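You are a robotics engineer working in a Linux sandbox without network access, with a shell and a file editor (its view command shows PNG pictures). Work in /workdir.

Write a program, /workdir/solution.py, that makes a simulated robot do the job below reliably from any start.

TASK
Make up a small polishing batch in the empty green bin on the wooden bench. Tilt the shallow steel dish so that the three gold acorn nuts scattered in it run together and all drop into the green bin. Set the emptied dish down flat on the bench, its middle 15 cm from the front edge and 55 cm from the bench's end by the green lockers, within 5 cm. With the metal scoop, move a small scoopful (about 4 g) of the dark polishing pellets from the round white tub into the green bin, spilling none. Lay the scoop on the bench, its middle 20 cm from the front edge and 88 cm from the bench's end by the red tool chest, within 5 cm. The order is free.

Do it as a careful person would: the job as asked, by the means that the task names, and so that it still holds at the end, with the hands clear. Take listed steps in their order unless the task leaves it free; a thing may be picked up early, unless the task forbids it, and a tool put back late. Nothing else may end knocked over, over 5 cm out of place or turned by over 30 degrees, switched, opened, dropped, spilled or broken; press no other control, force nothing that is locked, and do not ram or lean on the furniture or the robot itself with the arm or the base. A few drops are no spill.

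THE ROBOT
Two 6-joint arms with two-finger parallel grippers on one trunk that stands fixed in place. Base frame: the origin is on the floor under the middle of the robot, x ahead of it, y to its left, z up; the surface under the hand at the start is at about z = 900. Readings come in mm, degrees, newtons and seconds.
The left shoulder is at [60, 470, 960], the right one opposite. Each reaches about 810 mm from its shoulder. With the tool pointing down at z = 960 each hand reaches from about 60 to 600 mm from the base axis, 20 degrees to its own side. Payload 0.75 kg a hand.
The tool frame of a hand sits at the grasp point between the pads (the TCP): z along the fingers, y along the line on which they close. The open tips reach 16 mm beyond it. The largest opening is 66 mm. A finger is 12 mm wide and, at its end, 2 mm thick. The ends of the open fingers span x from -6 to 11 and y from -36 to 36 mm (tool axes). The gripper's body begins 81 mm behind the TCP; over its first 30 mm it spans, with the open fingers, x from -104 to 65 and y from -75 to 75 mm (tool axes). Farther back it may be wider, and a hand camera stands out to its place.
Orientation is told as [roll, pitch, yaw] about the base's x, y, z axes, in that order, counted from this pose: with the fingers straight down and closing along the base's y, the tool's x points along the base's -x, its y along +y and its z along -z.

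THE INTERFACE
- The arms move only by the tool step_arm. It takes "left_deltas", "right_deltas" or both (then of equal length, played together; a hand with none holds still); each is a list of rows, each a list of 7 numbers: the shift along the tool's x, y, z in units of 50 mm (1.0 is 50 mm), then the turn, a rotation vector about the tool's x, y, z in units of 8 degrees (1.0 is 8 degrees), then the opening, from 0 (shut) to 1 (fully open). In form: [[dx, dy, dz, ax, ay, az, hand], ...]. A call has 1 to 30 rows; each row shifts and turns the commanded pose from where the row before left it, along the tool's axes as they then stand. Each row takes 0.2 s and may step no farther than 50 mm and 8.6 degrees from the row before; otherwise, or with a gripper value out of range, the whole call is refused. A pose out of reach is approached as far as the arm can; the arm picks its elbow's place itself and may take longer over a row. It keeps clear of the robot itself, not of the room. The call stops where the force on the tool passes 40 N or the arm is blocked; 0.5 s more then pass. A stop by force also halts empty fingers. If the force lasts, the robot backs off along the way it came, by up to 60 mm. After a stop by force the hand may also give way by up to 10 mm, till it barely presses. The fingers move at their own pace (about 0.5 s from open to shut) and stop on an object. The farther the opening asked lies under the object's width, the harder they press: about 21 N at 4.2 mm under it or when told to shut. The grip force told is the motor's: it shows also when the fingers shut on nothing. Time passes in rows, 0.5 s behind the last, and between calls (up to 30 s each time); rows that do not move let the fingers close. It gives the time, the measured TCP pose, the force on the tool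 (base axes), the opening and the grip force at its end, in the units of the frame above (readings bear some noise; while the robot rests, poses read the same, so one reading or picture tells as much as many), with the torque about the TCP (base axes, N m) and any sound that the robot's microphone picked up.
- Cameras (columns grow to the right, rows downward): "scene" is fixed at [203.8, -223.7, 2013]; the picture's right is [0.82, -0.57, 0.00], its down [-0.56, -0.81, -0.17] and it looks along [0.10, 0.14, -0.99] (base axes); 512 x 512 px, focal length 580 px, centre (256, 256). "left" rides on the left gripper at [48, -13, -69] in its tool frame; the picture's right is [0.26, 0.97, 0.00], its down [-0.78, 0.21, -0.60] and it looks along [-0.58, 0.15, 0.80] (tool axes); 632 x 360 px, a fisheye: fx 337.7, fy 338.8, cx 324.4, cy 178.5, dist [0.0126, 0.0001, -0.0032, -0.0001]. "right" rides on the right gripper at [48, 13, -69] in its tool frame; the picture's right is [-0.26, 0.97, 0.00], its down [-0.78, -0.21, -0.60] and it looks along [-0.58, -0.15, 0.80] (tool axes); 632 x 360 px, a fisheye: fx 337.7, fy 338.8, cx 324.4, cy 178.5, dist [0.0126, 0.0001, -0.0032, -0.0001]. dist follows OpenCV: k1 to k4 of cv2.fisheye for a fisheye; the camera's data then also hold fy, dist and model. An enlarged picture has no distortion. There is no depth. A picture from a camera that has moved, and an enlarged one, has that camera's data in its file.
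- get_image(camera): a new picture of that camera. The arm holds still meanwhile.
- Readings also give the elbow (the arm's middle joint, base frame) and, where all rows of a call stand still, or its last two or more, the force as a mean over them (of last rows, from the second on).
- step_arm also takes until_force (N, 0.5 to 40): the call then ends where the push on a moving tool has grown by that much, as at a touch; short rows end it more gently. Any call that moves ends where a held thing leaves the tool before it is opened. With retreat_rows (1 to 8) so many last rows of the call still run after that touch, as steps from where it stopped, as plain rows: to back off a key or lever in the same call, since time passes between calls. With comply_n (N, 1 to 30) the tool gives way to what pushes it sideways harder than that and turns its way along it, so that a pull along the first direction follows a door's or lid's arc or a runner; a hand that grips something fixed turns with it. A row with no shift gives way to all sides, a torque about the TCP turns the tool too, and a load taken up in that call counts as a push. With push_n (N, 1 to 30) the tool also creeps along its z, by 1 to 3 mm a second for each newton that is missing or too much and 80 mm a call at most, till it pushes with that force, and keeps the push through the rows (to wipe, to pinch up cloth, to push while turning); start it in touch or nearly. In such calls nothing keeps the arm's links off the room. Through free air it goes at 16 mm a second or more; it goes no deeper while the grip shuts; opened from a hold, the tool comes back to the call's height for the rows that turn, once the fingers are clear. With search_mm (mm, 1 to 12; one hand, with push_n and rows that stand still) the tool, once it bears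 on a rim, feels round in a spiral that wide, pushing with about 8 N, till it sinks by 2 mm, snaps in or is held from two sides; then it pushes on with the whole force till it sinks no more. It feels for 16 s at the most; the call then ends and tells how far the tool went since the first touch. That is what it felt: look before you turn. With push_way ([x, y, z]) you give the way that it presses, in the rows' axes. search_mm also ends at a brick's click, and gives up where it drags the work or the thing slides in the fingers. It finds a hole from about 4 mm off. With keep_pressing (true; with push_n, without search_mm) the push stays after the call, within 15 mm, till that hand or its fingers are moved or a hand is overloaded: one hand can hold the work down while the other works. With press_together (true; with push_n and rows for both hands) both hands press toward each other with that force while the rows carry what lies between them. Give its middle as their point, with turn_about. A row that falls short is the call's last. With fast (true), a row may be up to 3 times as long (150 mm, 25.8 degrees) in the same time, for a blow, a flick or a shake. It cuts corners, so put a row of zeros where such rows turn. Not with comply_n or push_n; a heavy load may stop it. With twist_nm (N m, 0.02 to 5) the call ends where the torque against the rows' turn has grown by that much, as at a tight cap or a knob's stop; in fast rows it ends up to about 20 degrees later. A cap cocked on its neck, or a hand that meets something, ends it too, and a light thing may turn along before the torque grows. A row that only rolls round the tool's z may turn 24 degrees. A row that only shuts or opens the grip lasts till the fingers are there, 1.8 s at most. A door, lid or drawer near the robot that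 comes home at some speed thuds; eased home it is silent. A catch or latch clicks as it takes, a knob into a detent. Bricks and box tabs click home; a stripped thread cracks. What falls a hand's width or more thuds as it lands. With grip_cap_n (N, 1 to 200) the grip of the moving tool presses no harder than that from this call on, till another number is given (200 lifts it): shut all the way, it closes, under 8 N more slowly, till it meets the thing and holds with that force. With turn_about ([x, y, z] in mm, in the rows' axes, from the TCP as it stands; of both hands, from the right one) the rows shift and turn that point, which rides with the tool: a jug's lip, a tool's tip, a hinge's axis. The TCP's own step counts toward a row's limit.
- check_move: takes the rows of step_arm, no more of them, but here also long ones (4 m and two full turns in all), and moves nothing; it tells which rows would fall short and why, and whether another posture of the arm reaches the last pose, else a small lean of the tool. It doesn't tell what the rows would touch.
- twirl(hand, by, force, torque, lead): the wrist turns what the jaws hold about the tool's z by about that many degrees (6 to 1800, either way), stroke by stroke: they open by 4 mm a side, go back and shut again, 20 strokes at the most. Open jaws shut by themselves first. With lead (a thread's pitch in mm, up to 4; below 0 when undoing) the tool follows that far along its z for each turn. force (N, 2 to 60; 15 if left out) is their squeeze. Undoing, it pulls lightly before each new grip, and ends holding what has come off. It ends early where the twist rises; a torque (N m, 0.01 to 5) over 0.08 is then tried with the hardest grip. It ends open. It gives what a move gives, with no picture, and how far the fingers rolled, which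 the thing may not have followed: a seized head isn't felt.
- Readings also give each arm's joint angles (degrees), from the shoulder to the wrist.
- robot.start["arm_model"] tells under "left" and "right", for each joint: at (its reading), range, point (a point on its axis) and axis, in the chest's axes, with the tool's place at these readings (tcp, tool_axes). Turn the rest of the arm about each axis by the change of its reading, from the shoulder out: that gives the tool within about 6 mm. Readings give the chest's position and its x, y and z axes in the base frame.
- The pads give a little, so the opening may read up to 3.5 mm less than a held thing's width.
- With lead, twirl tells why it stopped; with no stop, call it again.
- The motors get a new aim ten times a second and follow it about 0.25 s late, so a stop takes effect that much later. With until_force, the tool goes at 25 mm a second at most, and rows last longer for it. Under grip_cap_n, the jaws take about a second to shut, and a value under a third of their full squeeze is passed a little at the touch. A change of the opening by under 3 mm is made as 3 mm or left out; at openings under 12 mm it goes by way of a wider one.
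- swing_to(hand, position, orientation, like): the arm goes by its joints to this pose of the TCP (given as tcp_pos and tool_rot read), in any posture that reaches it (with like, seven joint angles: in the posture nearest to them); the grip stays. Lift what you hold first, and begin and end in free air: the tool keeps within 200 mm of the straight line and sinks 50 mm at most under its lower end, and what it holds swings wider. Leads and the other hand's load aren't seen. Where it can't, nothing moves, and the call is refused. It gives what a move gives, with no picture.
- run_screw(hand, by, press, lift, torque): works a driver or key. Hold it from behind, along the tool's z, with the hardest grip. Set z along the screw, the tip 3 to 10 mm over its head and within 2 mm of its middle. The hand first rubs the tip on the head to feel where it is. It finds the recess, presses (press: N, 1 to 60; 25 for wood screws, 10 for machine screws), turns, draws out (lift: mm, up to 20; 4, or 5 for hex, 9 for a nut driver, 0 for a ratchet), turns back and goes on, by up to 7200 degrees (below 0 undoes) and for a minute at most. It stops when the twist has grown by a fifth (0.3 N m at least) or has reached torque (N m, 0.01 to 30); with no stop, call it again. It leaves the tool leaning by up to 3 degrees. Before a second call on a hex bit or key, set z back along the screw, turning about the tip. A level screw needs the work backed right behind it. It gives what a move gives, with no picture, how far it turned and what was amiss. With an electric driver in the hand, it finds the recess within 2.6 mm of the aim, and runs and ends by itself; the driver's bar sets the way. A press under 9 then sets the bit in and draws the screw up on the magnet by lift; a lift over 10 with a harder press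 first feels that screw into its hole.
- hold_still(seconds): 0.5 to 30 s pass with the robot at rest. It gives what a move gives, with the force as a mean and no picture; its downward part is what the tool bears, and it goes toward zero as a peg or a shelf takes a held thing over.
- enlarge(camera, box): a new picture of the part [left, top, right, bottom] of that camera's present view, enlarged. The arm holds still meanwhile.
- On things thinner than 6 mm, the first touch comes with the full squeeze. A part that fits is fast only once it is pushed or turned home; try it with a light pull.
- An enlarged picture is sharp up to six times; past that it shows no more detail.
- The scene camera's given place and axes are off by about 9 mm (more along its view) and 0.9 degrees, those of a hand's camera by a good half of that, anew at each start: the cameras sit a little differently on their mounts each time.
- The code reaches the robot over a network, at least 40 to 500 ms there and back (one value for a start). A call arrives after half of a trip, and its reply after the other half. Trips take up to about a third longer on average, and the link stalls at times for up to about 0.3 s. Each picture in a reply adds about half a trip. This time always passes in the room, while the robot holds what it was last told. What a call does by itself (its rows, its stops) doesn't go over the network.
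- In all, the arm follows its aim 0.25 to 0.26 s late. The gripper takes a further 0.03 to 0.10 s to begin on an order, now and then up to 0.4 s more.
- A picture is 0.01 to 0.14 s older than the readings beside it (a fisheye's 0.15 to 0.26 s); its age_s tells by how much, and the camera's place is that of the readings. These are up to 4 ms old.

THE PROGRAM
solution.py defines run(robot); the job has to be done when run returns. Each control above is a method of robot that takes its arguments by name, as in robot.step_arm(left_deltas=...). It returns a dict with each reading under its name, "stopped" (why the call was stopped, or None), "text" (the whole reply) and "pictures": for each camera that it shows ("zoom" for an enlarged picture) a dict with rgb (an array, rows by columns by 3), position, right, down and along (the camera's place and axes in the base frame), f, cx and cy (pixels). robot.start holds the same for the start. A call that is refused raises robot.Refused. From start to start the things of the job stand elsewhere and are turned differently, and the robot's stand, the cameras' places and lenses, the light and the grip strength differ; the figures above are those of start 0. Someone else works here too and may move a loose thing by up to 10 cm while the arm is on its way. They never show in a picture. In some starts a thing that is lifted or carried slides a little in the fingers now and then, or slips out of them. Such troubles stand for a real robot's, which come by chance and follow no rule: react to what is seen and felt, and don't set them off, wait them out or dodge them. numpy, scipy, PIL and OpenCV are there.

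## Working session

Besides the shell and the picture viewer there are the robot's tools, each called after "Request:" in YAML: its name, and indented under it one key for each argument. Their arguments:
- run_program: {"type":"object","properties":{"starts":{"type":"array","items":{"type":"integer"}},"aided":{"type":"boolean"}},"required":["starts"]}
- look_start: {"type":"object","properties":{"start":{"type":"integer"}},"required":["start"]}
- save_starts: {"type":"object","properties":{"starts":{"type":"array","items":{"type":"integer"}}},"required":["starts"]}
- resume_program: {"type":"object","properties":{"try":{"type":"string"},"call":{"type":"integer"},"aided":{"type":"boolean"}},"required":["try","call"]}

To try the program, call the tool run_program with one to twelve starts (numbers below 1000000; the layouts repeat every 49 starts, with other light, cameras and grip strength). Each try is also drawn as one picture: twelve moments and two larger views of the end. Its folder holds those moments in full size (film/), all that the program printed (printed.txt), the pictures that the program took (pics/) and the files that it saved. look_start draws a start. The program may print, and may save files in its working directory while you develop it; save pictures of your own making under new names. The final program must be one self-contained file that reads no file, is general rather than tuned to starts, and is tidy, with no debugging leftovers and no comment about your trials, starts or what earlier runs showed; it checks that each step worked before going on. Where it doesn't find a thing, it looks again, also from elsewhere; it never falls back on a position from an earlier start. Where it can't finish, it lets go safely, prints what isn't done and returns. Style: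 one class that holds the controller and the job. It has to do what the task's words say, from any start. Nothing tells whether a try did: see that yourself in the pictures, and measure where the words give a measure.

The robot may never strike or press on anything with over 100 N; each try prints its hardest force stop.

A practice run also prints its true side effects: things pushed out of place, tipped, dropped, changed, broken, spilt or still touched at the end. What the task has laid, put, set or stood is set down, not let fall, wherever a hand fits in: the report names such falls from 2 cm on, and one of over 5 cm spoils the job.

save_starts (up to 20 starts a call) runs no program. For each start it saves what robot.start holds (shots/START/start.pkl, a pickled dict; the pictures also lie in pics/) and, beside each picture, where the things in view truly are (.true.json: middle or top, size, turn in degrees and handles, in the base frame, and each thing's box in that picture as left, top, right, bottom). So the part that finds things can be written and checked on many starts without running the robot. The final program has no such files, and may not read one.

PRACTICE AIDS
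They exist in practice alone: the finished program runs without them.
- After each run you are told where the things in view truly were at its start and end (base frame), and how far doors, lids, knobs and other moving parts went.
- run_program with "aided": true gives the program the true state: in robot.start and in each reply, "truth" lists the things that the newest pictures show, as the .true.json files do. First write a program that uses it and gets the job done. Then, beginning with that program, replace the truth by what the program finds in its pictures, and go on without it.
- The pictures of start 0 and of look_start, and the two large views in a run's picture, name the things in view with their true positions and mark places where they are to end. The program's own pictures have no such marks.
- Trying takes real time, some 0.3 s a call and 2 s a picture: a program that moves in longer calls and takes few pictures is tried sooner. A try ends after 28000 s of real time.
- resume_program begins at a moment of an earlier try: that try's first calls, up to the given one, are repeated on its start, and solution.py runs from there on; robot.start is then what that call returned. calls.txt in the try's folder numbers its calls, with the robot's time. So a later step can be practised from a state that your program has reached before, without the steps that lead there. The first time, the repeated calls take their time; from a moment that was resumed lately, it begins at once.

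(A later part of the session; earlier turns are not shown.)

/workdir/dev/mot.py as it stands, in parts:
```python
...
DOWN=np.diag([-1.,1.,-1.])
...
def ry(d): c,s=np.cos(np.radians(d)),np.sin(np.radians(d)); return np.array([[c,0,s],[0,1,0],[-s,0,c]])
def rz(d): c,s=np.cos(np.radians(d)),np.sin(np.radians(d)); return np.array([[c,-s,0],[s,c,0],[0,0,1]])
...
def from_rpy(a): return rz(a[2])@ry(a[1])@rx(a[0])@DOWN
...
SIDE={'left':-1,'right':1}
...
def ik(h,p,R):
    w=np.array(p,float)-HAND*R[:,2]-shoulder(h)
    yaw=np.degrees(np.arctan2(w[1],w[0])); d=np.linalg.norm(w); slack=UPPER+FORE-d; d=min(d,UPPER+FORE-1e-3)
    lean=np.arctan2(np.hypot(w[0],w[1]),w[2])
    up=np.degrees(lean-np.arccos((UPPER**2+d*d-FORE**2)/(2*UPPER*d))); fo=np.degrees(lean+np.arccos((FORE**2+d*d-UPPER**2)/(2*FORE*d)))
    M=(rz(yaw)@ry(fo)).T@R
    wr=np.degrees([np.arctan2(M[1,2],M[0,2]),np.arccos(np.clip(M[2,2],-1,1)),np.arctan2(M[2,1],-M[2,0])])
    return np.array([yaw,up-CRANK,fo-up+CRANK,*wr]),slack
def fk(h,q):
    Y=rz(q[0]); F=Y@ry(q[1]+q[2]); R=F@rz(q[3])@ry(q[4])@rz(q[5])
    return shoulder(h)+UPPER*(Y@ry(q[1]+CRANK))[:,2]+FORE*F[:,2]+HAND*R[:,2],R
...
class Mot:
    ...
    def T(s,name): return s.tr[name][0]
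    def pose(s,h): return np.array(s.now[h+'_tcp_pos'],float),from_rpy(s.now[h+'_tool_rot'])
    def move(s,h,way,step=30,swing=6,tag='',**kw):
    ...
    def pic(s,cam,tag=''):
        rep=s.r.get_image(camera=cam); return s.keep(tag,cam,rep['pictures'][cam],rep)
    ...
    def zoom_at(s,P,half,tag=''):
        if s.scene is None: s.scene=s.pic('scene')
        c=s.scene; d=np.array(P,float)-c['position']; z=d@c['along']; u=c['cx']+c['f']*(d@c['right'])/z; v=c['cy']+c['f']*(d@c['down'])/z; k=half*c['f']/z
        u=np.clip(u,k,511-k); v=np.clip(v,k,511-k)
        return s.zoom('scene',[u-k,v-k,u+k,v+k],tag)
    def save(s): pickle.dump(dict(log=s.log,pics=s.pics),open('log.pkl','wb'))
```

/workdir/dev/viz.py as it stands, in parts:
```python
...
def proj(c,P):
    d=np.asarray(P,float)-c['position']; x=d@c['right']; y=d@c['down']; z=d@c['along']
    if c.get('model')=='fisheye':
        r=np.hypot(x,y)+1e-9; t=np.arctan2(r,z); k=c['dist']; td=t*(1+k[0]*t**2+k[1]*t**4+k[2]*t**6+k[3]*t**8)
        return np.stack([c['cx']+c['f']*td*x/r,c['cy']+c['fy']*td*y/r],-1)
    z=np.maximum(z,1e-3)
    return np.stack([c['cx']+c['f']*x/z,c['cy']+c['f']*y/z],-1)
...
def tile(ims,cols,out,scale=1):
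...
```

View /workdir/dev/m.png

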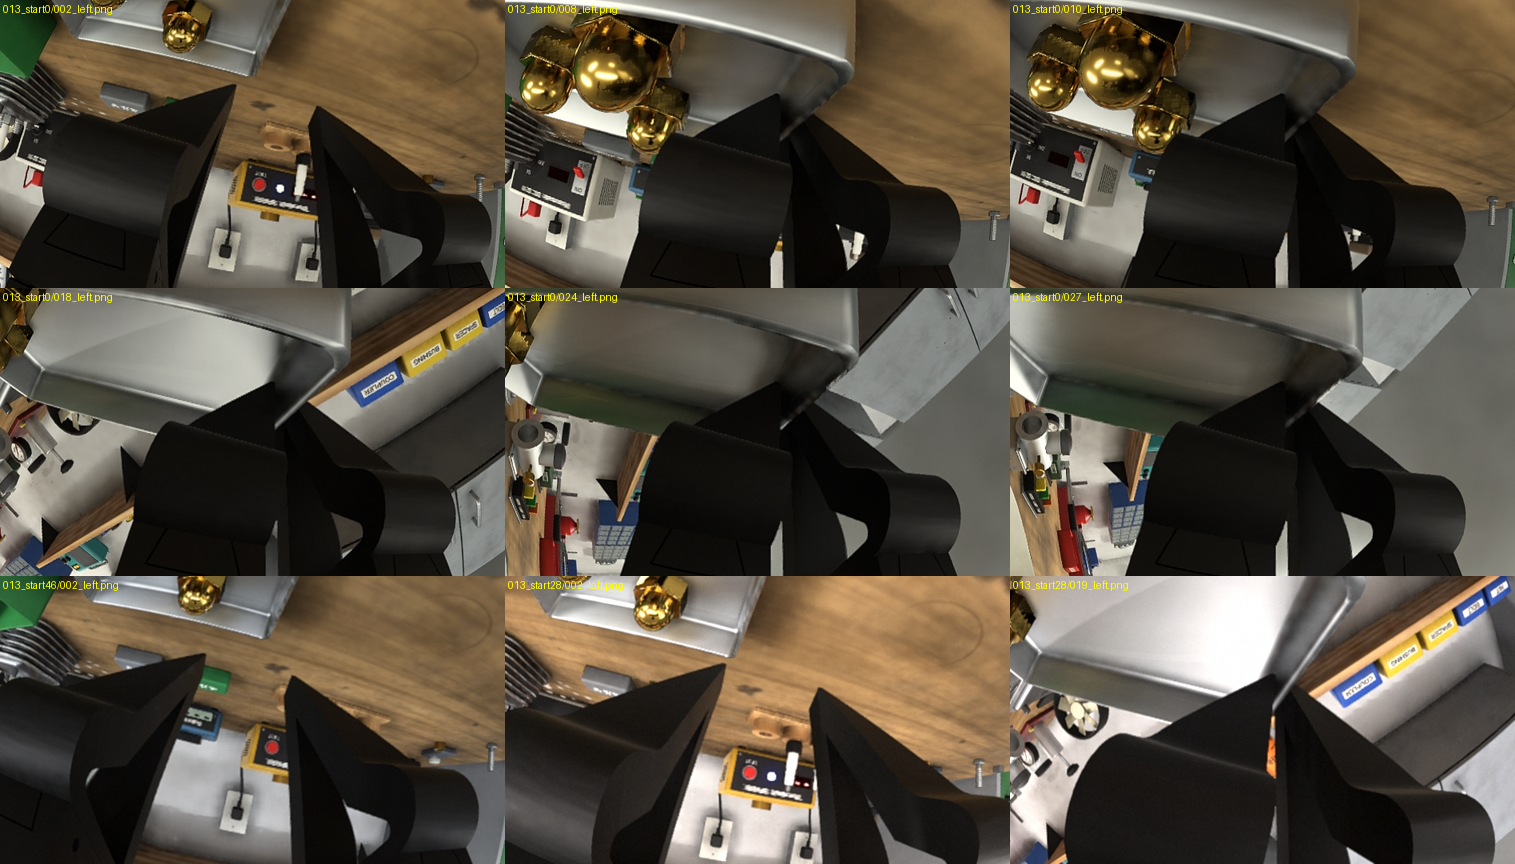

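```bash
cd /workdir/dev; cat > pnp.py <<'E'
from mot import *
from viz import proj
from scipy.optimize import least_squares
import json
def corners(t):
    c=np.array(t['centre'],float); s=np.array(t['size'],float)/2
    return c+np.array([[a,b,d] for a in(-1,1) for b in(-1,1) for d in(-1,1)])*s@rz(t['yaw']).T
def moved(c,x):
    R=Rot.from_rotvec(np.radians(x[3:6])).as_matrix(); d=dict(c); d['position']=np.array(c['position'])+x[:3]
    for k in('right','down','along'): d[k]=R@np.array(c[k])
    return d
def pnp(c,things,show=False):
    H,W=c['rgb'].shape[:2]
    th=[t for t in things if t.get('size') and len(t['size'])==3 and 'centre' in t and t.get('box') and not t.get('tilt') and 'drawer' not in t['name']]
    if not th: return None
    B=np.array([t['box'] for t in th],float); ok=(B>1)&(B<[W-2,H-2,W-2,H-2]); C=np.array([corners(t) for t in th])
    def f(x):
        u=proj(moved(c,x),C); return (np.c_[u.min(1),u.max(1)]-B)[ok]
    if ok.sum()<10: return None
    r=least_squares(f,np.zeros(6),loss='soft_l1',f_scale=1.); r=least_squares(f,r.x,loss='cauchy',f_scale=.7)
    if show:
        u=proj(moved(c,r.x),C)
        for t,e,o in zip(th,np.c_[u.min(1),u.max(1)]-B,ok): print(t['name'],e*o)
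    return r.x,np.median(abs(r.fun)),ok.sum(),np.sqrt(np.diag(np.linalg.pinv(r.jac.T@r.jac)))*.4
if __name__=='__main__':
    for n in(0,28):
        st=pickle.load(open(f'../shots/{n}/start.pkl','rb'))
        for cam in('scene','left','right'):
            th=json.load(open(f'../shots/{n}/pics/000_{cam}.true.json'))['things']
            if n==0 and cam=='scene': print(th[0])
            print(n,cam,pnp(st['pictures'][cam],th,n==0 and cam!='right'))
    for n in range(0,12):
        st=pickle.load(open(f'../shots/{n}/start.pkl','rb'))
        for h in('left','right'):
            c=st['pictures'][h]; R=from_rpy(st[h+'_tool_rot']); print(n,h,R.T@(np.array(c['position'])-st[h+'_tcp_pos']),(R.T@c['along']*100),(R.T@c['right']*100),round(c['f']),c['rgb'].shape,c.get('model'),end=' | ')
        print()
E
python3 pnp.py
```

```text
{'name': 'parts dish', 'centre': [370.0, 200.0, 912.0], 'size': [120.0, 150.0, 25.0], 'yaw': 0.0, 'tilt': 0, 'foot_top_z': [900.0, 925.0], 'box': [157, 79, 249, 174]}
parts dish [-1.3 -0.2 -0.3  3.1]
finished bin [ 0.3  0.2  0.  -0.4]
tarnished acorn nut [-6.2  0.3  3.7  6.1]
tarnished acorn nut [-6.3 -1.8  3.3  3.9]
tarnished acorn nut [-9.3 -3.3  1.4  3.2]
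flour scoop [ -2.4 -22.6  11.2  -0.1]
tub of tumbling media [-14.4 -15.7  16.2  15.9]
carburettor top [-12.4 -11.6   0.1   0.1]
0 scene (array([282.2,  63. ,  40.6,  -3.5,  15. ,  -1.7]), np.float64(3.2322061131210944), np.int64(32), array([26.4, 15.2,  5.4,  0.7,  1.4,  0.2]))
parts dish [ 21.    0.    0.3 -10. ]
finished bin [  0.    0.  -44.6 -17.8]
tarnished acorn nut [ 4.  -0.   6.8 -0.9]
tarnished acorn nut [-2.3  0.1 -0.1  0. ]
tarnished acorn nut [-1.7  0.3  1.3  6. ]
tub of tumbling media [-0.  -0.  -0.   2.6]
new spark plug [-0.4 -2.4  0.1  8.2]
used spark plug [ 0.1 -0.4  0.6 10.5]
sooty spark plug [-0.5  0.2 -0.1 11.1]
0 left (array([ 24.1, -57.3,  31.4,   2.6,   5.1,   3.2]), np.float64(1.301736203717752), np.int64(29), array([3.9, 2.7, 3. , 0.4, 0.6, 0.2]))
0 right (array([-14.6, -21.5,  20. ,   3.5,   1.2,   2.7]), np.float64(0.5949259571626158), np.int64(19), array([2.1, 1. , 1.8, 0.1, 0.3, 0.1]))
28 scene (array([140.3, -18.2,   2.1,  -0.2,   5.9,   0.5]), np.float64(1.7568681638452972), np.int64(56), array([8.6, 7.1, 3.5, 0.3, 0.4, 0.1]))
28 left (array([130.2, -18.4,  66.2,   0.2,  22.4,  -3.3]), np.float64(1.8056092490129458), np.int64(31), array([5.2, 2.9, 1.9, 0.4, 0.8, 0.2]))
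28 right (array([85. , -4.4, 77.9, -2.3, 14.7,  0.4]), np.float64(0.19101718166348292), np.int64(17), array([4.8, 4. , 3.1, 0.6, 0.8, 0.1]))
0 left [ 47.5 -12.2 -69.3] [-57.7  15.3  80.2] [25.5 96.7 -0.1] 338 (360, 632, 3) fisheye | 0 right [ 47.4  12.4 -68.5] [-57.6 -15.3  80.3] [-25.8  96.6  -0.1] 338 (360, 632, 3) fisheye | 
1 left [ 48.2 -12.8 -69.3] [-57.7  15.3  80.2] [25.5 96.7 -0.1] 338 (360, 632, 3) fisheye | 1 right [ 47.5  13.2 -68.5] [-57.6 -15.3  80.3] [-25.7  96.6  -0.1] 338 (360, 632, 3) fisheye | 
2 left [ 47.9 -12.5 -69.5] [-57.7  15.4  80.2] [25.6 96.7 -0.1] 338 (360, 632, 3) fisheye | 2 right [ 47.4  13.1 -68.4] [-57.8 -15.4  80.2] [-25.7  96.7  -0. ] 338 (360, 632, 3) fisheye | 
3 left [ 47.7 -12.8 -69.4] [-57.7  15.2  80.3] [25.5 96.7  0. ] 338 (360, 632, 3) fisheye | 3 right [ 48.2  12.5 -68.9] [-57.6 -15.2  80.3] [-25.6  96.7  -0.1] 338 (360, 632, 3) fisheye | 
4 left [ 47.5 -12.9 -69.2] [-57.6  15.3  80.3] [25.6 96.7 -0. ] 338 (360, 632, 3) fisheye | 4 right [ 47.8  12.7 -69. ] [-57.7 -15.3  80.2] [-25.7  96.6  -0. ] 338 (360, 632, 3) fisheye | 
5 left [ 48.  -12.4 -69.4] [-57.5  15.2  80.4] [25.7 96.7  0.1] 338 (360, 632, 3) fisheye | 5 right [ 47.6  12.9 -68.9] [-57.6 -15.5  80.3] [-25.6  96.7   0.2] 338 (360, 632, 3) fisheye | 
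6 left [ 47.9 -12.5 -69.2] [-57.6  15.3  80.3] [25.6 96.7 -0.1] 338 (360, 632, 3) fisheye | 6 right [ 47.4  13.  -68.6] [-57.6 -15.2  80.3] [-25.7  96.6  -0.1] 338 (360, 632, 3) fisheye | 
7 left [ 47.8 -12.7 -69.6] [-57.7  15.5  80.2] [25.6 96.7 -0.2] 338 (360, 632, 3) fisheye | 7 right [ 47.9  13.  -68.7] [-57.6 -15.2  80.3] [-25.6  96.7  -0.1] 338 (360, 632, 3) fisheye | 
8 left [ 47.8 -12.9 -69.1] [-57.6  15.2  80.3] [25.7 96.6  0.1] 338 (360, 632, 3) fisheye | 8 right [ 48.   13.  -68.9] [-57.7 -15.3  80.2] [-25.5  96.7   0.1] 338 (360, 632, 3) fisheye | 
9 left [ 48.3 -12.7 -69.2] [-57.7  15.3  80.3] [25.5 96.7 -0. ] 338 (360, 632, 3) fisheye | 9 right [ 47.4  12.9 -68.2] [-57.6 -15.2  80.3] [-25.6  96.7  -0. ] 338 (360, 632, 3) fisheye | 
10 left [ 47.8 -12.4 -69.4] [-57.6  15.2  80.3] [25.6 96.7  0.1] 338 (360, 632, 3) fisheye | 10 right [ 47.4  12.6 -68.7] [-57.6 -15.4  80.3] [-25.6  96.7   0.2] 338 (360, 632, 3) fisheye | 
11 left [ 47.6 -12.9 -69.2] [-57.7  15.4  80.2] [25.5 96.7 -0.1] 338 (360, 632, 3) fisheye | 11 right [ 48.3  12.5 -68.4] [-57.6 -15.2  80.3] [-25.6  96.7  -0.1] 338 (360, 632, 3) fisheye | 
```

```bash
cd /workdir/dev; cat > e9.py <<'E'
def run(robot):
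    s=Mot(robot); rng=np.random.default_rng(1)
    lo=np.array([-175,-90,15,-120,20,-150]); hi=np.array([175,60,160,120,120,150])
    body=np.array([[x,y,z] for x in(-104,65) for y in(-75,75) for z in(-81,-200)]+[[0,0,16]],float)
    def jmove(h,q1):
        q0=ik(h,*s.pose(h))[0]; n=int(abs(q1-q0).max()/5)+1
        s.move(h,[fk(h,q0+(q1-q0)*k/n) for k in range(1,n+1)],step=35,swing=7)
    park={h:np.array([-35*SIDE[h],-30,85,0,110,0.]) for h in SIDE}
    for h in SIDE: jmove(h,park[h])
    s.pic('scene','full')
    for y in(-480,-160,160,480): s.zoom_at([480,y,900],230,'map')
    for h in SIDE:
        Q=[]
        while len(Q)<16:
            T=np.array([rng.uniform(380,560),-SIDE[h]*rng.uniform(50,480),900]); v=rz(rng.uniform(0,360))@ry(rng.uniform(0,50))@rz(rng.uniform(0,360))@DOWN
            R=v@ry(20); p=T-v[:,2]*rng.uniform(260,380)-R@[48,0,-69]; q,sl=ik(h,p,R)
            if sl>20 and (q>lo).all() and (q<hi).all() and (p+body@R.T)[:,2].min()>1060 and p[0]>200 and -SIDE[h]*p[1]>-50: Q.append(q)
        q=park[h]
        while Q:
            def cost(x):
                low=min((lambda p,R:(p+body@R.T)[:,2].min())(*fk(h,q+(x-q)*t)) for t in np.linspace(0,1,8))
                return abs(x-q).max()+1000*(low<1040)
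            k=int(np.argmin([cost(x) for x in Q]))
            if cost(Q[k])>1000: break
            q=Q.pop(k); jmove(h,q); s.pic(h,'cal')
        jmove(h,np.array([q[0],-30,85,q[3],q[4],q[5]])); jmove(h,park[h])
    s.save(); e=np.array([np.r_[l['pose'][0]-l['goal'][0]] for l in s.log]); print('err rms',np.sqrt((e**2).mean(0)))
E
cat mot.py e9.py > ../solution.py
```

```text
(no output)
```

Request:
run_program:
  starts: [0,14,28,46]

```text
start 0: the program ran to its end; ended at 139 s after 78 calls; force stops 0; side effects: none; picture: runs/014_start0/film.png
truly, at the start (base frame, mm): parts dish middle [370.0, 200.0, 912.0], turned 0.0 degrees; finished bin middle [370.0, 30.0, 930.0], turned 90.0 degrees; tarnished acorn nut middle [340.0, 220.0, 919.0], turned 0.0 degrees; tarnished acorn nut middle [370.0, 175.0, 919.0], turned 0.0 degrees; tarnished acorn nut middle [400.0, 220.0, 919.0], turned 0.0 degrees; main bench top top [630.0, -200.0, 900.0], turned -90.0 degrees; flour scoop middle [361.0, -332.0, 921.0], turned 177.0 degrees; tub of tumbling media middle [330.0, -127.0, 940.0], turned 92.0 degrees; idle screw middle [549.0, -350.0, 970.0], turned to 0.0 degrees (shut 0.0, open 180.0); carburettor top middle [600.0, -350.0, 1025.0], turned -90.0 degrees; new spark plug middle [590.0, 460.0, 944.0], turned 0.0 degrees; used spark plug middle [590.0, 420.0, 944.0], turned 0.0 degrees; horn fuse middle [600.0, -514.0, 937.0], turned -90.0 degrees; choke knob middle [628.0, -388.0, 998.0], slid to -0.0 (shut 0.0, open 15.0); sooty spark plug middle [590.0, 380.0, 944.0], turned 0.0 degrees; lamp fuse middle [600.0, -560.0, 937.0], turned -90.0 degrees
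truly, at the end (base frame, mm): parts dish middle [370.0, 200.0, 912.0], turned 0.0 degrees; finished bin middle [370.0, 30.0, 930.0], turned 90.0 degrees; tarnished acorn nut middle [340.0, 220.0, 919.0], turned 0.0 degrees; tarnished acorn nut middle [370.0, 175.0, 919.0], turned 0.0 degrees; tarnished acorn nut middle [400.0, 220.0, 919.0], turned 0.0 degrees; main bench top top [630.0, -200.0, 900.0], turned -90.0 degrees; flour scoop middle [361.0, -332.0, 921.0], turned 177.0 degrees; tub of tumbling media middle [330.0, -127.0, 940.0], turned 92.0 degrees; hex bolt middle [530.0, 700.0, 924.0], turned 17.0 degrees
truly, parts that move: idle screw turns from 0 (shut) to 180 (open) degrees: 0 at the start, 0 to 0 on the way, 0 at the end; choke knob slides from 0 (shut) to 15 (open) mm: -0 at the start, -0 to -0 on the way, -0 at the end; relay drawer slides from 0 (shut) to 304 (open) mm: 0 at the start, 0 to 0 on the way, 0 at the end; fuse drawer slides from 0 (shut) to 304 (open) mm: 0 at the start, 0 to 0 on the way, 0 at the end; spark test button slides from 0 (shut) to 5 (open) mm: -0 at the start, -0 to -0 on the way, -0 at the end; supply switch turns from 0 (shut) to 50 (open) degrees: -0 at the start, -0 to -0 on the way, -0 at the end; cell test button slides from 0 (shut) to 5 (open) mm: -0 at the start, -0 to -0 on the way, -0 at the end; bearing drawer slides from 0 (shut) to 304 (open) mm: 0 at the start, 0 to 0 on the way, 0 at the end
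err rms [2.2 2.  2.8]

start 14: the program ran to its end; ended at 131 s after 78 calls; force stops 0; side effects: none; picture: runs/014_start14/film.png
truly, at the start (base frame, mm): parts dish middle [470.0, 150.0, 912.0], turned 0.0 degrees; finished bin middle [454.0, -27.0, 930.0], turned 84.0 degrees; tarnished acorn nut middle [440.0, 170.0, 919.0], turned 0.0 degrees; tarnished acorn nut middle [470.0, 125.0, 919.0], turned 0.0 degrees; tarnished acorn nut middle [500.0, 170.0, 919.0], turned 0.0 degrees; main bench top top [730.0, -250.0, 900.0], turned -90.0 degrees; flour scoop middle [544.0, -456.0, 921.0], turned -55.0 degrees; tub of tumbling media middle [428.0, -210.0, 940.0], turned -2.0 degrees; relay drawer middle [490.0, 483.0, 767.0], slid to 0.0 (shut 0.0, open 304.0); hex bolt middle [630.0, 650.0, 924.0], turned 17.0 degrees
truly, at the end (base frame, mm): parts dish middle [470.0, 150.0, 912.0], turned 0.0 degrees; finished bin middle [454.0, -27.0, 930.0], turned 84.0 degrees; tarnished acorn nut middle [440.0, 170.0, 919.0], turned 0.0 degrees; tarnished acorn nut middle [470.0, 125.0, 919.0], turned 0.0 degrees; tarnished acorn nut middle [500.0, 170.0, 919.0], turned 0.0 degrees; main bench top top [730.0, -250.0, 900.0], turned -90.0 degrees; flour scoop middle [544.0, -456.0, 921.0], turned -55.0 degrees; tub of tumbling media middle [428.0, -210.0, 940.0], turned -2.0 degrees
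truly, parts that move: relay drawer slides from 0 (shut) to 304 (open) mm: 0 at the start, 0 to 0 on the way, 0 at the end; fuse drawer slides from 0 (shut) to 304 (open) mm: 0 at the start, 0 to 0 on the way, 0 at the end; spark test button slides from 0 (shut) to 5 (open) mm: -0 at the start, -0 to -0 on the way, -0 at the end; idle screw turns from 0 (shut) to 180 (open) degrees: 0 at the start, 0 to 0 on the way, 0 at the end; choke knob slides from 0 (shut) to 15 (open) mm: -0 at the start, -0 to -0 on the way, -0 at the end; bearing drawer slides from 0 (shut) to 304 (open) mm: 0 at the start, 0 to 0 on the way, 0 at the end
err rms [2.4 1.5 2.9]

start 28: the program ran to its end; ended at 137 s after 78 calls; force stops 0; side effects: none; picture: runs/014_start28/film.png
truly, at the start (base frame, mm): parts dish middle [370.0, 250.0, 912.0], turned 0.0 degrees; finished bin middle [299.0, 91.0, 930.0], turned -96.0 degrees; tarnished acorn nut middle [340.0, 270.0, 919.0], turned 0.0 degrees; tarnished acorn nut middle [370.0, 225.0, 919.0], turned 0.0 degrees; tarnished acorn nut middle [400.0, 270.0, 919.0], turned 0.0 degrees; main bench top top [630.0, -150.0, 900.0], turned -90.0 degrees; flour scoop middle [318.0, -357.0, 921.0], turned 54.0 degrees; tub of tumbling media middle [376.0, -79.0, 940.0], turned -177.0 degrees; idle screw middle [549.0, -300.0, 970.0], turned to 0.0 degrees (shut 0.0, open 180.0); used spark plug middle [590.0, 470.0, 944.0], turned 0.0 degrees; sooty spark plug middle [590.0, 430.0, 944.0], turned 0.0 degrees; new spark plug middle [590.0, 510.0, 944.0], turned 0.0 degrees; horn fuse middle [600.0, -464.0, 937.0], turned -90.0 degrees; carburettor top middle [600.0, -300.0, 1025.0], turned -90.0 degrees; lamp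 fuse middle [600.0, -510.0, 937.0], turned -90.0 degrees; fan fuse middle [600.0, -556.0, 937.0], turned -90.0 degrees
truly, at the end (base frame, mm): parts dish middle [370.0, 250.0, 912.0], turned 0.0 degrees; finished bin middle [299.0, 91.0, 930.0], turned -96.0 degrees; tarnished acorn nut middle [340.0, 270.0, 919.0], turned 0.0 degrees; tarnished acorn nut middle [370.0, 225.0, 919.0], turned 0.0 degrees; tarnished acorn nut middle [400.0, 270.0, 919.0], turned 0.0 degrees; main bench top top [630.0, -150.0, 900.0], turned -90.0 degrees; flour scoop middle [318.0, -357.0, 921.0], turned 54.0 degrees; tub of tumbling media middle [376.0, -79.0, 940.0], turned -177.0 degrees
truly, parts that move: idle screw turns from 0 (shut) to 180 (open) degrees: 0 at the start, 0 to 0 on the way, 0 at the end; choke knob slides from 0 (shut) to 15 (open) mm: -0 at the start, -0 to -0 on the way, -0 at the end; bearing drawer slides from 0 (shut) to 304 (open) mm: 0 at the start, 0 to 0 on the way, 0 at the end; relay drawer slides from 0 (shut) to 304 (open) mm: 0 at the start, 0 to 0 on the way, 0 at the end; fuse drawer slides from 0 (shut) to 304 (open) mm: 0 at the start, 0 to 0 on the way, 0 at the end; spark test button slides from 0 (shut) to 5 (open) mm: -0 at the start, -0 to -0 on the way, -0 at the end; supply switch turns from 0 (shut) to 50 (open) degrees: -0 at the start, -0 to -0 on the way, -0 at the end; voltage dial turns from 0 (shut) to 180 (open) degrees: 0 at the start, 0 to 0 on the way, 0 at the end
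err rms [2.5 1.7 3.1]

start 46: the program ran to its end; ended at 134 s after 78 calls; force stops 0; side effects: none; picture: runs/014_start46/film.png
truly, at the start (base frame, mm): parts dish middle [420.0, 200.0, 912.0], turned 0.0 degrees; finished bin middle [407.0, 22.0, 930.0], turned 109.0 degrees; tarnished acorn nut middle [390.0, 220.0, 919.0], turned 0.0 degrees; tarnished acorn nut middle [420.0, 175.0, 919.0], turned 0.0 degrees; tarnished acorn nut middle [450.0, 220.0, 919.0], turned 0.0 degrees; main bench top top [680.0, -200.0, 900.0], turned -90.0 degrees; flour scoop middle [418.0, -383.0, 921.0], turned -138.0 degrees; tub of tumbling media middle [413.0, -158.0, 940.0], turned 93.0 degrees; new spark plug middle [640.0, 460.0, 944.0], turned 0.0 degrees; used spark plug middle [640.0, 420.0, 944.0], turned 0.0 degrees; sooty spark plug middle [640.0, 380.0, 944.0], turned 0.0 degrees; relay drawer middle [440.0, 533.0, 767.0], slid to 0.0 (shut 0.0, open 304.0); idle screw middle [599.0, -350.0, 970.0], turned to 0.0 degrees (shut 0.0, open 180.0); spark plug rack middle [640.0, 400.0, 912.0], turned -90.0 degrees; carburettor top middle [650.0, -350.0, 1025.0], turned -90.0 degrees; hex bolt middle [580.0, 700.0, 924.0], turned 17.0 degrees
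truly, at the end (base frame, mm): parts dish middle [420.0, 200.0, 912.0], turned 0.0 degrees; finished bin middle [407.0, 22.0, 930.0], turned 109.0 degrees; tarnished acorn nut middle [390.0, 220.0, 919.0], turned 0.0 degrees; tarnished acorn nut middle [420.0, 175.0, 919.0], turned 0.0 degrees; tarnished acorn nut middle [450.0, 220.0, 919.0], turned 0.0 degrees; main bench top top [680.0, -200.0, 900.0], turned -90.0 degrees; flour scoop middle [418.0, -383.0, 921.0], turned -138.0 degrees; tub of tumbling media middle [413.0, -158.0, 940.0], turned 93.0 degrees
truly, parts that move: relay drawer slides from 0 (shut) to 304 (open) mm: 0 at the start, 0 to 0 on the way, 0 at the end; idle screw turns from 0 (shut) to 180 (open) degrees: 0 at the start, 0 to 0 on the way, 0 at the end; fuse drawer slides from 0 (shut) to 304 (open) mm: 0 at the start, 0 to 0 on the way, 0 at the end; spark test button slides from 0 (shut) to 5 (open) mm: -0 at the start, -0 to -0 on the way, -0 at the end; supply switch turns from 0 (shut) to 50 (open) degrees: -0 at the start, -0 to -0 on the way, -0 at the end; choke knob slides from 0 (shut) to 15 (open) mm: -0 at the start, -0 to -0 on the way, -0 at the end; bearing drawer slides from 0 (shut) to 304 (open) mm: 0 at the start, 0 to 0 on the way, 0 at the end
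err rms [1.8 1.5 2.4]
```

```bash
cd /workdir/dev; cat > r1.py <<'E'
from mot import *
from viz import proj,tile
import sys
def flat(c,x0=200,x1=800,y0=-750,y1=750,mm=2,z=900):
    X,Y=np.meshgrid(np.arange(x1,x0,-mm),np.arange(y1,y0,-mm),indexing='ij'); P=np.stack([X,Y,np.full(X.shape,z)],-1).astype(float)
    u=proj(c,P).astype(np.float32); u[(P-c['position'])@c['along']<30]=-1
    return cv2.remap(c['rgb'],u[...,0],u[...,1],cv2.INTER_LINEAR)
if __name__=='__main__':
    ims=[]
    for n in(14,28):
        D=pickle.load(open(f'../runs/014_start{n}/log.pkl','rb')); P=D['pics']
        m=np.max([flat(p['pic']) for p in P if p['tag']=='map'],0); ims.append(m)
        C=[p for p in P if p['tag']=='cal']
        ims+=[flat(C[i]['pic']) for i in(2,9,20)]
    tile(ims,2,'m.png')
E
python3 r1.py
```

```text
(no output)
```

View /workdir/dev/m.png

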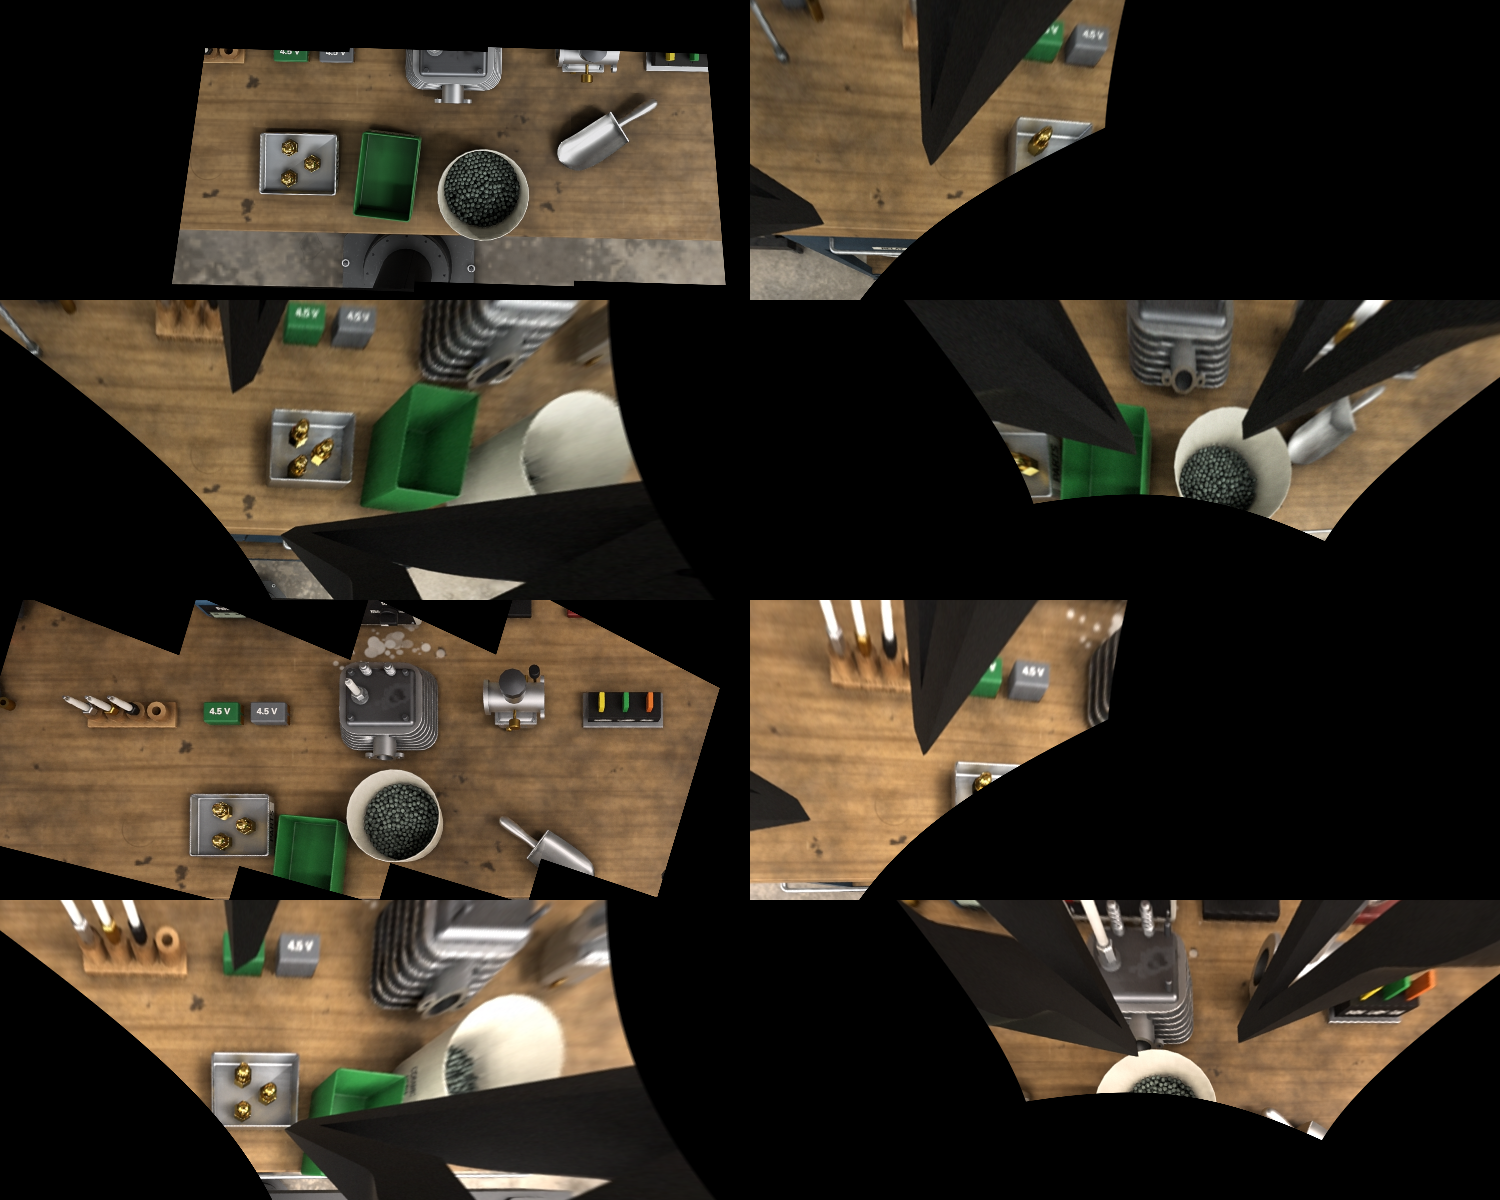

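```bash
cd /workdir/dev; cat > vis.py <<'E'
from mot import *
from scipy.optimize import least_squares
BENCH=900.
class Cam:
    def __init__(s,pic):
        s.rgb=pic['rgb']; s.p=np.array(pic['position'],float); A=np.array([pic['right'],pic['down'],pic['along']],float).T
        s.R=Rot.from_matrix(A).as_matrix(); s.f=np.array([pic['f'],pic.get('fy',pic['f'])]); s.c=np.array([pic['cx'],pic['cy']]); s.k=pic['dist'] if pic.get('model')=='fisheye' else None
    def at(s,p,R):
        c=Cam.__new__(Cam); c.__dict__.update(s.__dict__); c.p,c.R=p,R; return c
    def nudged(s,x): return s.at(s.p+x[:3],Rot.from_rotvec(np.radians(x[3:6])).as_matrix()@s.R)
    def warp(s,t): return t*(1+np.polyval([*s.k[::-1],0],t*t))
    def project(s,P):
        d=(np.asarray(P,float)-s.p)@s.R; r=np.hypot(d[...,0],d[...,1])+1e-9
        g=1/np.maximum(d[...,2],1e-3) if s.k is None else s.warp(np.arctan2(r,d[...,2]))/r
        return s.c+s.f*d[...,:2]*g[...,None]
    def rays(s,u):
        m=(np.asarray(u,float)-s.c)/s.f; r=np.linalg.norm(m,axis=-1,keepdims=True)+1e-9; t=np.arctan(r)
        if s.k is not None:
            t=r
            for _ in range(4): t=t+r-s.warp(t)
        return np.concatenate([m/r*np.sin(t),np.cos(t)],-1)@s.R.T
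    def onto(s,u,z):
        d=s.rays(u); return s.p+d*((z-s.p[2])/d[...,2:])
    def sample(s,P,im=None):
        u=np.clip(s.project(P),-9,9999).astype(np.float32); return cv2.remap(s.rgb if im is None else im,u[...,0],u[...,1],cv2.INTER_LINEAR)
MM=2.; X0,Y0=150.,-800.; NX,NY=350,800
def grid(z=BENCH):
    X,Y=np.meshgrid(X0+MM*np.arange(NX),Y0+MM*np.arange(NY),indexing='ij'); return np.stack([X,Y,np.full(X.shape,z)],-1)
GRID=grid()
def chroma(rgb):
    l=np.log(cv2.GaussianBlur(rgb.astype(np.float32),(0,0),1.)+6); return np.dstack([l[...,0]-l[...,2],l[...,1]-(l[...,0]+l[...,2])/2,l.mean(2)])
def wood(rgb):
    c=chroma(rgb); m=(c[...,0]>.3)&(c[...,0]<1.4)&(abs(c[...,1]-.05)<.15)&(c[...,2]>3.7)
    if m.sum()<500: return m&False
    for w in(.3,.15,.15): mid=np.median(c[m],0); m=(abs(c-mid)<[w,.07,.6]).all(2)
    d=c-mid; return (d[...,0]>-.3*mid[0])&(d[...,0]<.25)&(abs(d[...,1])<.07)&(d[...,2]>-.9)&(d[...,2]<.45)
def grain(cam):
    m=cv2.erode(cv2.morphologyEx(wood(cam.rgb).astype(np.uint8),cv2.MORPH_CLOSE,np.ones((3,3))),np.ones((7,7)),borderValue=0)
    l=np.log(cam.rgb.astype(np.float32).mean(2)+6)
    d=GRID-cam.p; r=np.linalg.norm(d,axis=2)
    w=((cam.sample(GRID,m.astype(np.float32))>.99)&(r*r/-d[...,2]/cam.f[0]<3.5)&(d@cam.R[:,2]>.3*r)).astype(np.float32)
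    l=cam.sample(GRID,cv2.GaussianBlur(l,(0,0),.7))*w
    def mean(s): return cv2.GaussianBlur(l,(0,0),s)/(cv2.GaussianBlur(w,(0,0),s)+1e-4)
    return np.tanh((mean(1.2)-mean(6))/.06)*w,w
def matches(cam,ref,reach,half=22):
    g,w=grain(cam); G,W=ref; n=int(reach/MM); out=[]; pad=half+n
    G=np.pad(G,pad); W=np.pad(W,pad); 
    for i in range(half,NX-half,half):
        for j in range(half,NY-half,half):
            a=w[i-half:i+half+1,j-half:j+half+1]
            if a.mean()<.5: continue
            t=g[i-half:i+half+1,j-half:j+half+1]; B=G[i:i+2*pad+1,j:j+2*pad+1]; V=W[i:i+2*pad+1,j:j+2*pad+1]
            cc=lambda x,y:cv2.matchTemplate(x,y,cv2.TM_CCORR)
            S=cc(B,t)/np.sqrt(np.maximum(cc(B*B,a)*cc(V,t*t),1e-3))*np.minimum(1,cc(V,a)/a.size/.4)
            k,l=np.unravel_index(S.argmax(),S.shape)
            if S[k,l]<.5 or min(k,l)==0 or max(k,l)==2*n: continue
            sub=lambda p,q,r:.5*(p-r)/(p-2*q+r-1e-9)
            c=np.array([(a*np.arange(-half,half+1)[:,None]).sum(),(a*np.arange(-half,half+1)).sum(),0])/a.sum()*MM
            P=GRID[i,j]+c; out.append([*cam.project(P),*(P+MM*np.array([k-n+sub(*S[k-1:k+2,l]),l-n+sub(*S[k,l-1:l+2]),0])),S[k,l]])
    return np.array(out).reshape(-1,6)
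def locate(cam,ref):
    x=np.zeros(6)
    for reach,fs in((70,6),(20,2),(8,1)):
        M=matches(cam.nudged(x),ref,reach)
        if len(M)<5: return None
        def f(x): return np.r_[(cam.nudged(x).onto(M[:,:2],BENCH)-M[:,2:5])[:,:2].ravel(),x/[20,20,20,4,4,4]]
        for k in(4,1): x=least_squares(f,x,loss='cauchy',f_scale=fs*k,x_scale=[5,5,5,1,1,1]).x
    e=np.linalg.norm(f(x)[:-6].reshape(-1,2),axis=1)
    return x,M[e<2.5],e
def bench_map(cams):
    gs=[grain(c) for c in cams]; W=sum(w for g,w in gs); return sum(g for g,w in gs)/np.maximum(W,1),np.minimum(W,1)
E
cat > r2.py <<'E'
from vis import *
from viz import tile
import sys
ims=[]; out={}
for n in(0,14,28,46):
    D=pickle.load(open(f'../runs/014_start{n}/log.pkl','rb')); P=D['pics']
    ref=bench_map([Cam(p['pic']) for p in P if p['tag']=='map']); ims.append(np.uint8(128+120*ref[0][::-1,::-1])); t=time.time(); out[n]=[]; S=''
    for k,p in enumerate(p for p in P if p['tag']=='cal'):
        c=Cam(p['pic']); r=locate(c,ref)
        if r is not None:
            S+=' %s%d/%d(%.1f)'%(p['cam'][0],len(r[1]),len(r[2]),np.median(r[2])); out[n].append((p['cam'],p['now'],c,r[0],r[1]))
            if k==9: ims.append(np.uint8(128+120*grain(c.nudged(r[0]))[0][::-1,::-1]))
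        else: S+=' -'
    print(n,S,round(time.time()-t))
pickle.dump(out,open('cal.pkl','wb')); tile(ims,2,'m.png',.9)
E
python3 r2.py
```

```text
0  l47/52(0.6) l43/48(0.7) l39/41(0.3) l52/56(0.5) l61/65(0.4) l30/37(0.4) l16/16(0.5) l19/21(0.7) l45/51(0.5) l31/38(0.8) l33/34(0.5) l14/16(0.7) l21/21(0.4) l43/49(0.5) l23/27(0.7) l58/64(0.5) r41/42(0.5) r31/31(0.3) r43/43(0.3) r47/49(0.4) r39/39(0.5) r50/51(0.5) r49/50(0.5) r43/43(0.3) r55/56(0.4) r45/46(0.5) r53/59(0.4) r31/32(0.6) r18/19(0.6) r45/48(0.7) r45/49(0.6) r50/52(0.5) 13
14  l26/33(0.6) l30/36(0.6) l13/13(0.4) l38/42(0.5) l45/48(0.5) l5/6(1.3) l21/21(0.5) l12/14(0.6) l13/18(0.7) l37/40(0.4) l30/31(0.4) l16/16(0.4) l18/18(0.4) l25/29(0.6) l15/17(0.7) l37/44(0.6) r10/10(0.2) r20/21(0.3) r35/36(0.4) r46/47(0.4) r19/19(0.6) r32/37(0.7) r54/56(0.8) r30/30(0.3) r36/37(0.3) r29/29(0.3) r32/34(0.4) r21/21(0.3) r16/19(0.9) r30/30(0.4) r36/36(0.3) r30/32(0.5) 12
28  l50/64(1.0) l49/54(0.7) l59/70(0.7) l90/92(0.7) l72/72(0.7) l79/86(0.7) l13/15(0.5) l14/15(0.5) l49/53(0.8) l4/8(2.1) l20/22(0.8) l11/12(0.6) l13/15(0.7) l38/46(0.8) l27/30(1.2) l65/72(1.1) r46/46(0.4) r39/39(0.3) r55/56(0.3) r65/65(0.4) r57/57(0.4) r59/61(0.4) r67/71(0.3) r66/66(0.5) r55/58(0.5) r39/40(0.4) r58/61(0.5) r45/47(0.6) r22/22(0.4) r55/58(0.4) r59/60(0.4) r52/53(0.4) 13
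46  l19/24(0.4) l30/32(0.5) l14/15(0.3) l20/21(0.9) l27/32(0.6) l7/13(2.3) l16/16(0.4) l15/16(0.5) l15/17(0.7) l14/16(0.7) l23/23(0.6) l14/14(0.6) l19/19(0.7) l29/31(0.5) l25/28(0.8) l36/41(0.9) r19/19(0.4) r18/19(0.6) r62/62(0.3) r55/57(0.4) r17/18(0.7) r38/40(0.7) r57/59(0.5) r34/36(0.3) r46/47(0.4) r53/53(0.2) r44/44(0.3) r23/27(0.5) r15/17(0.5) r31/31(0.5) r36/36(0.3) r41/42(0.6) 13
```

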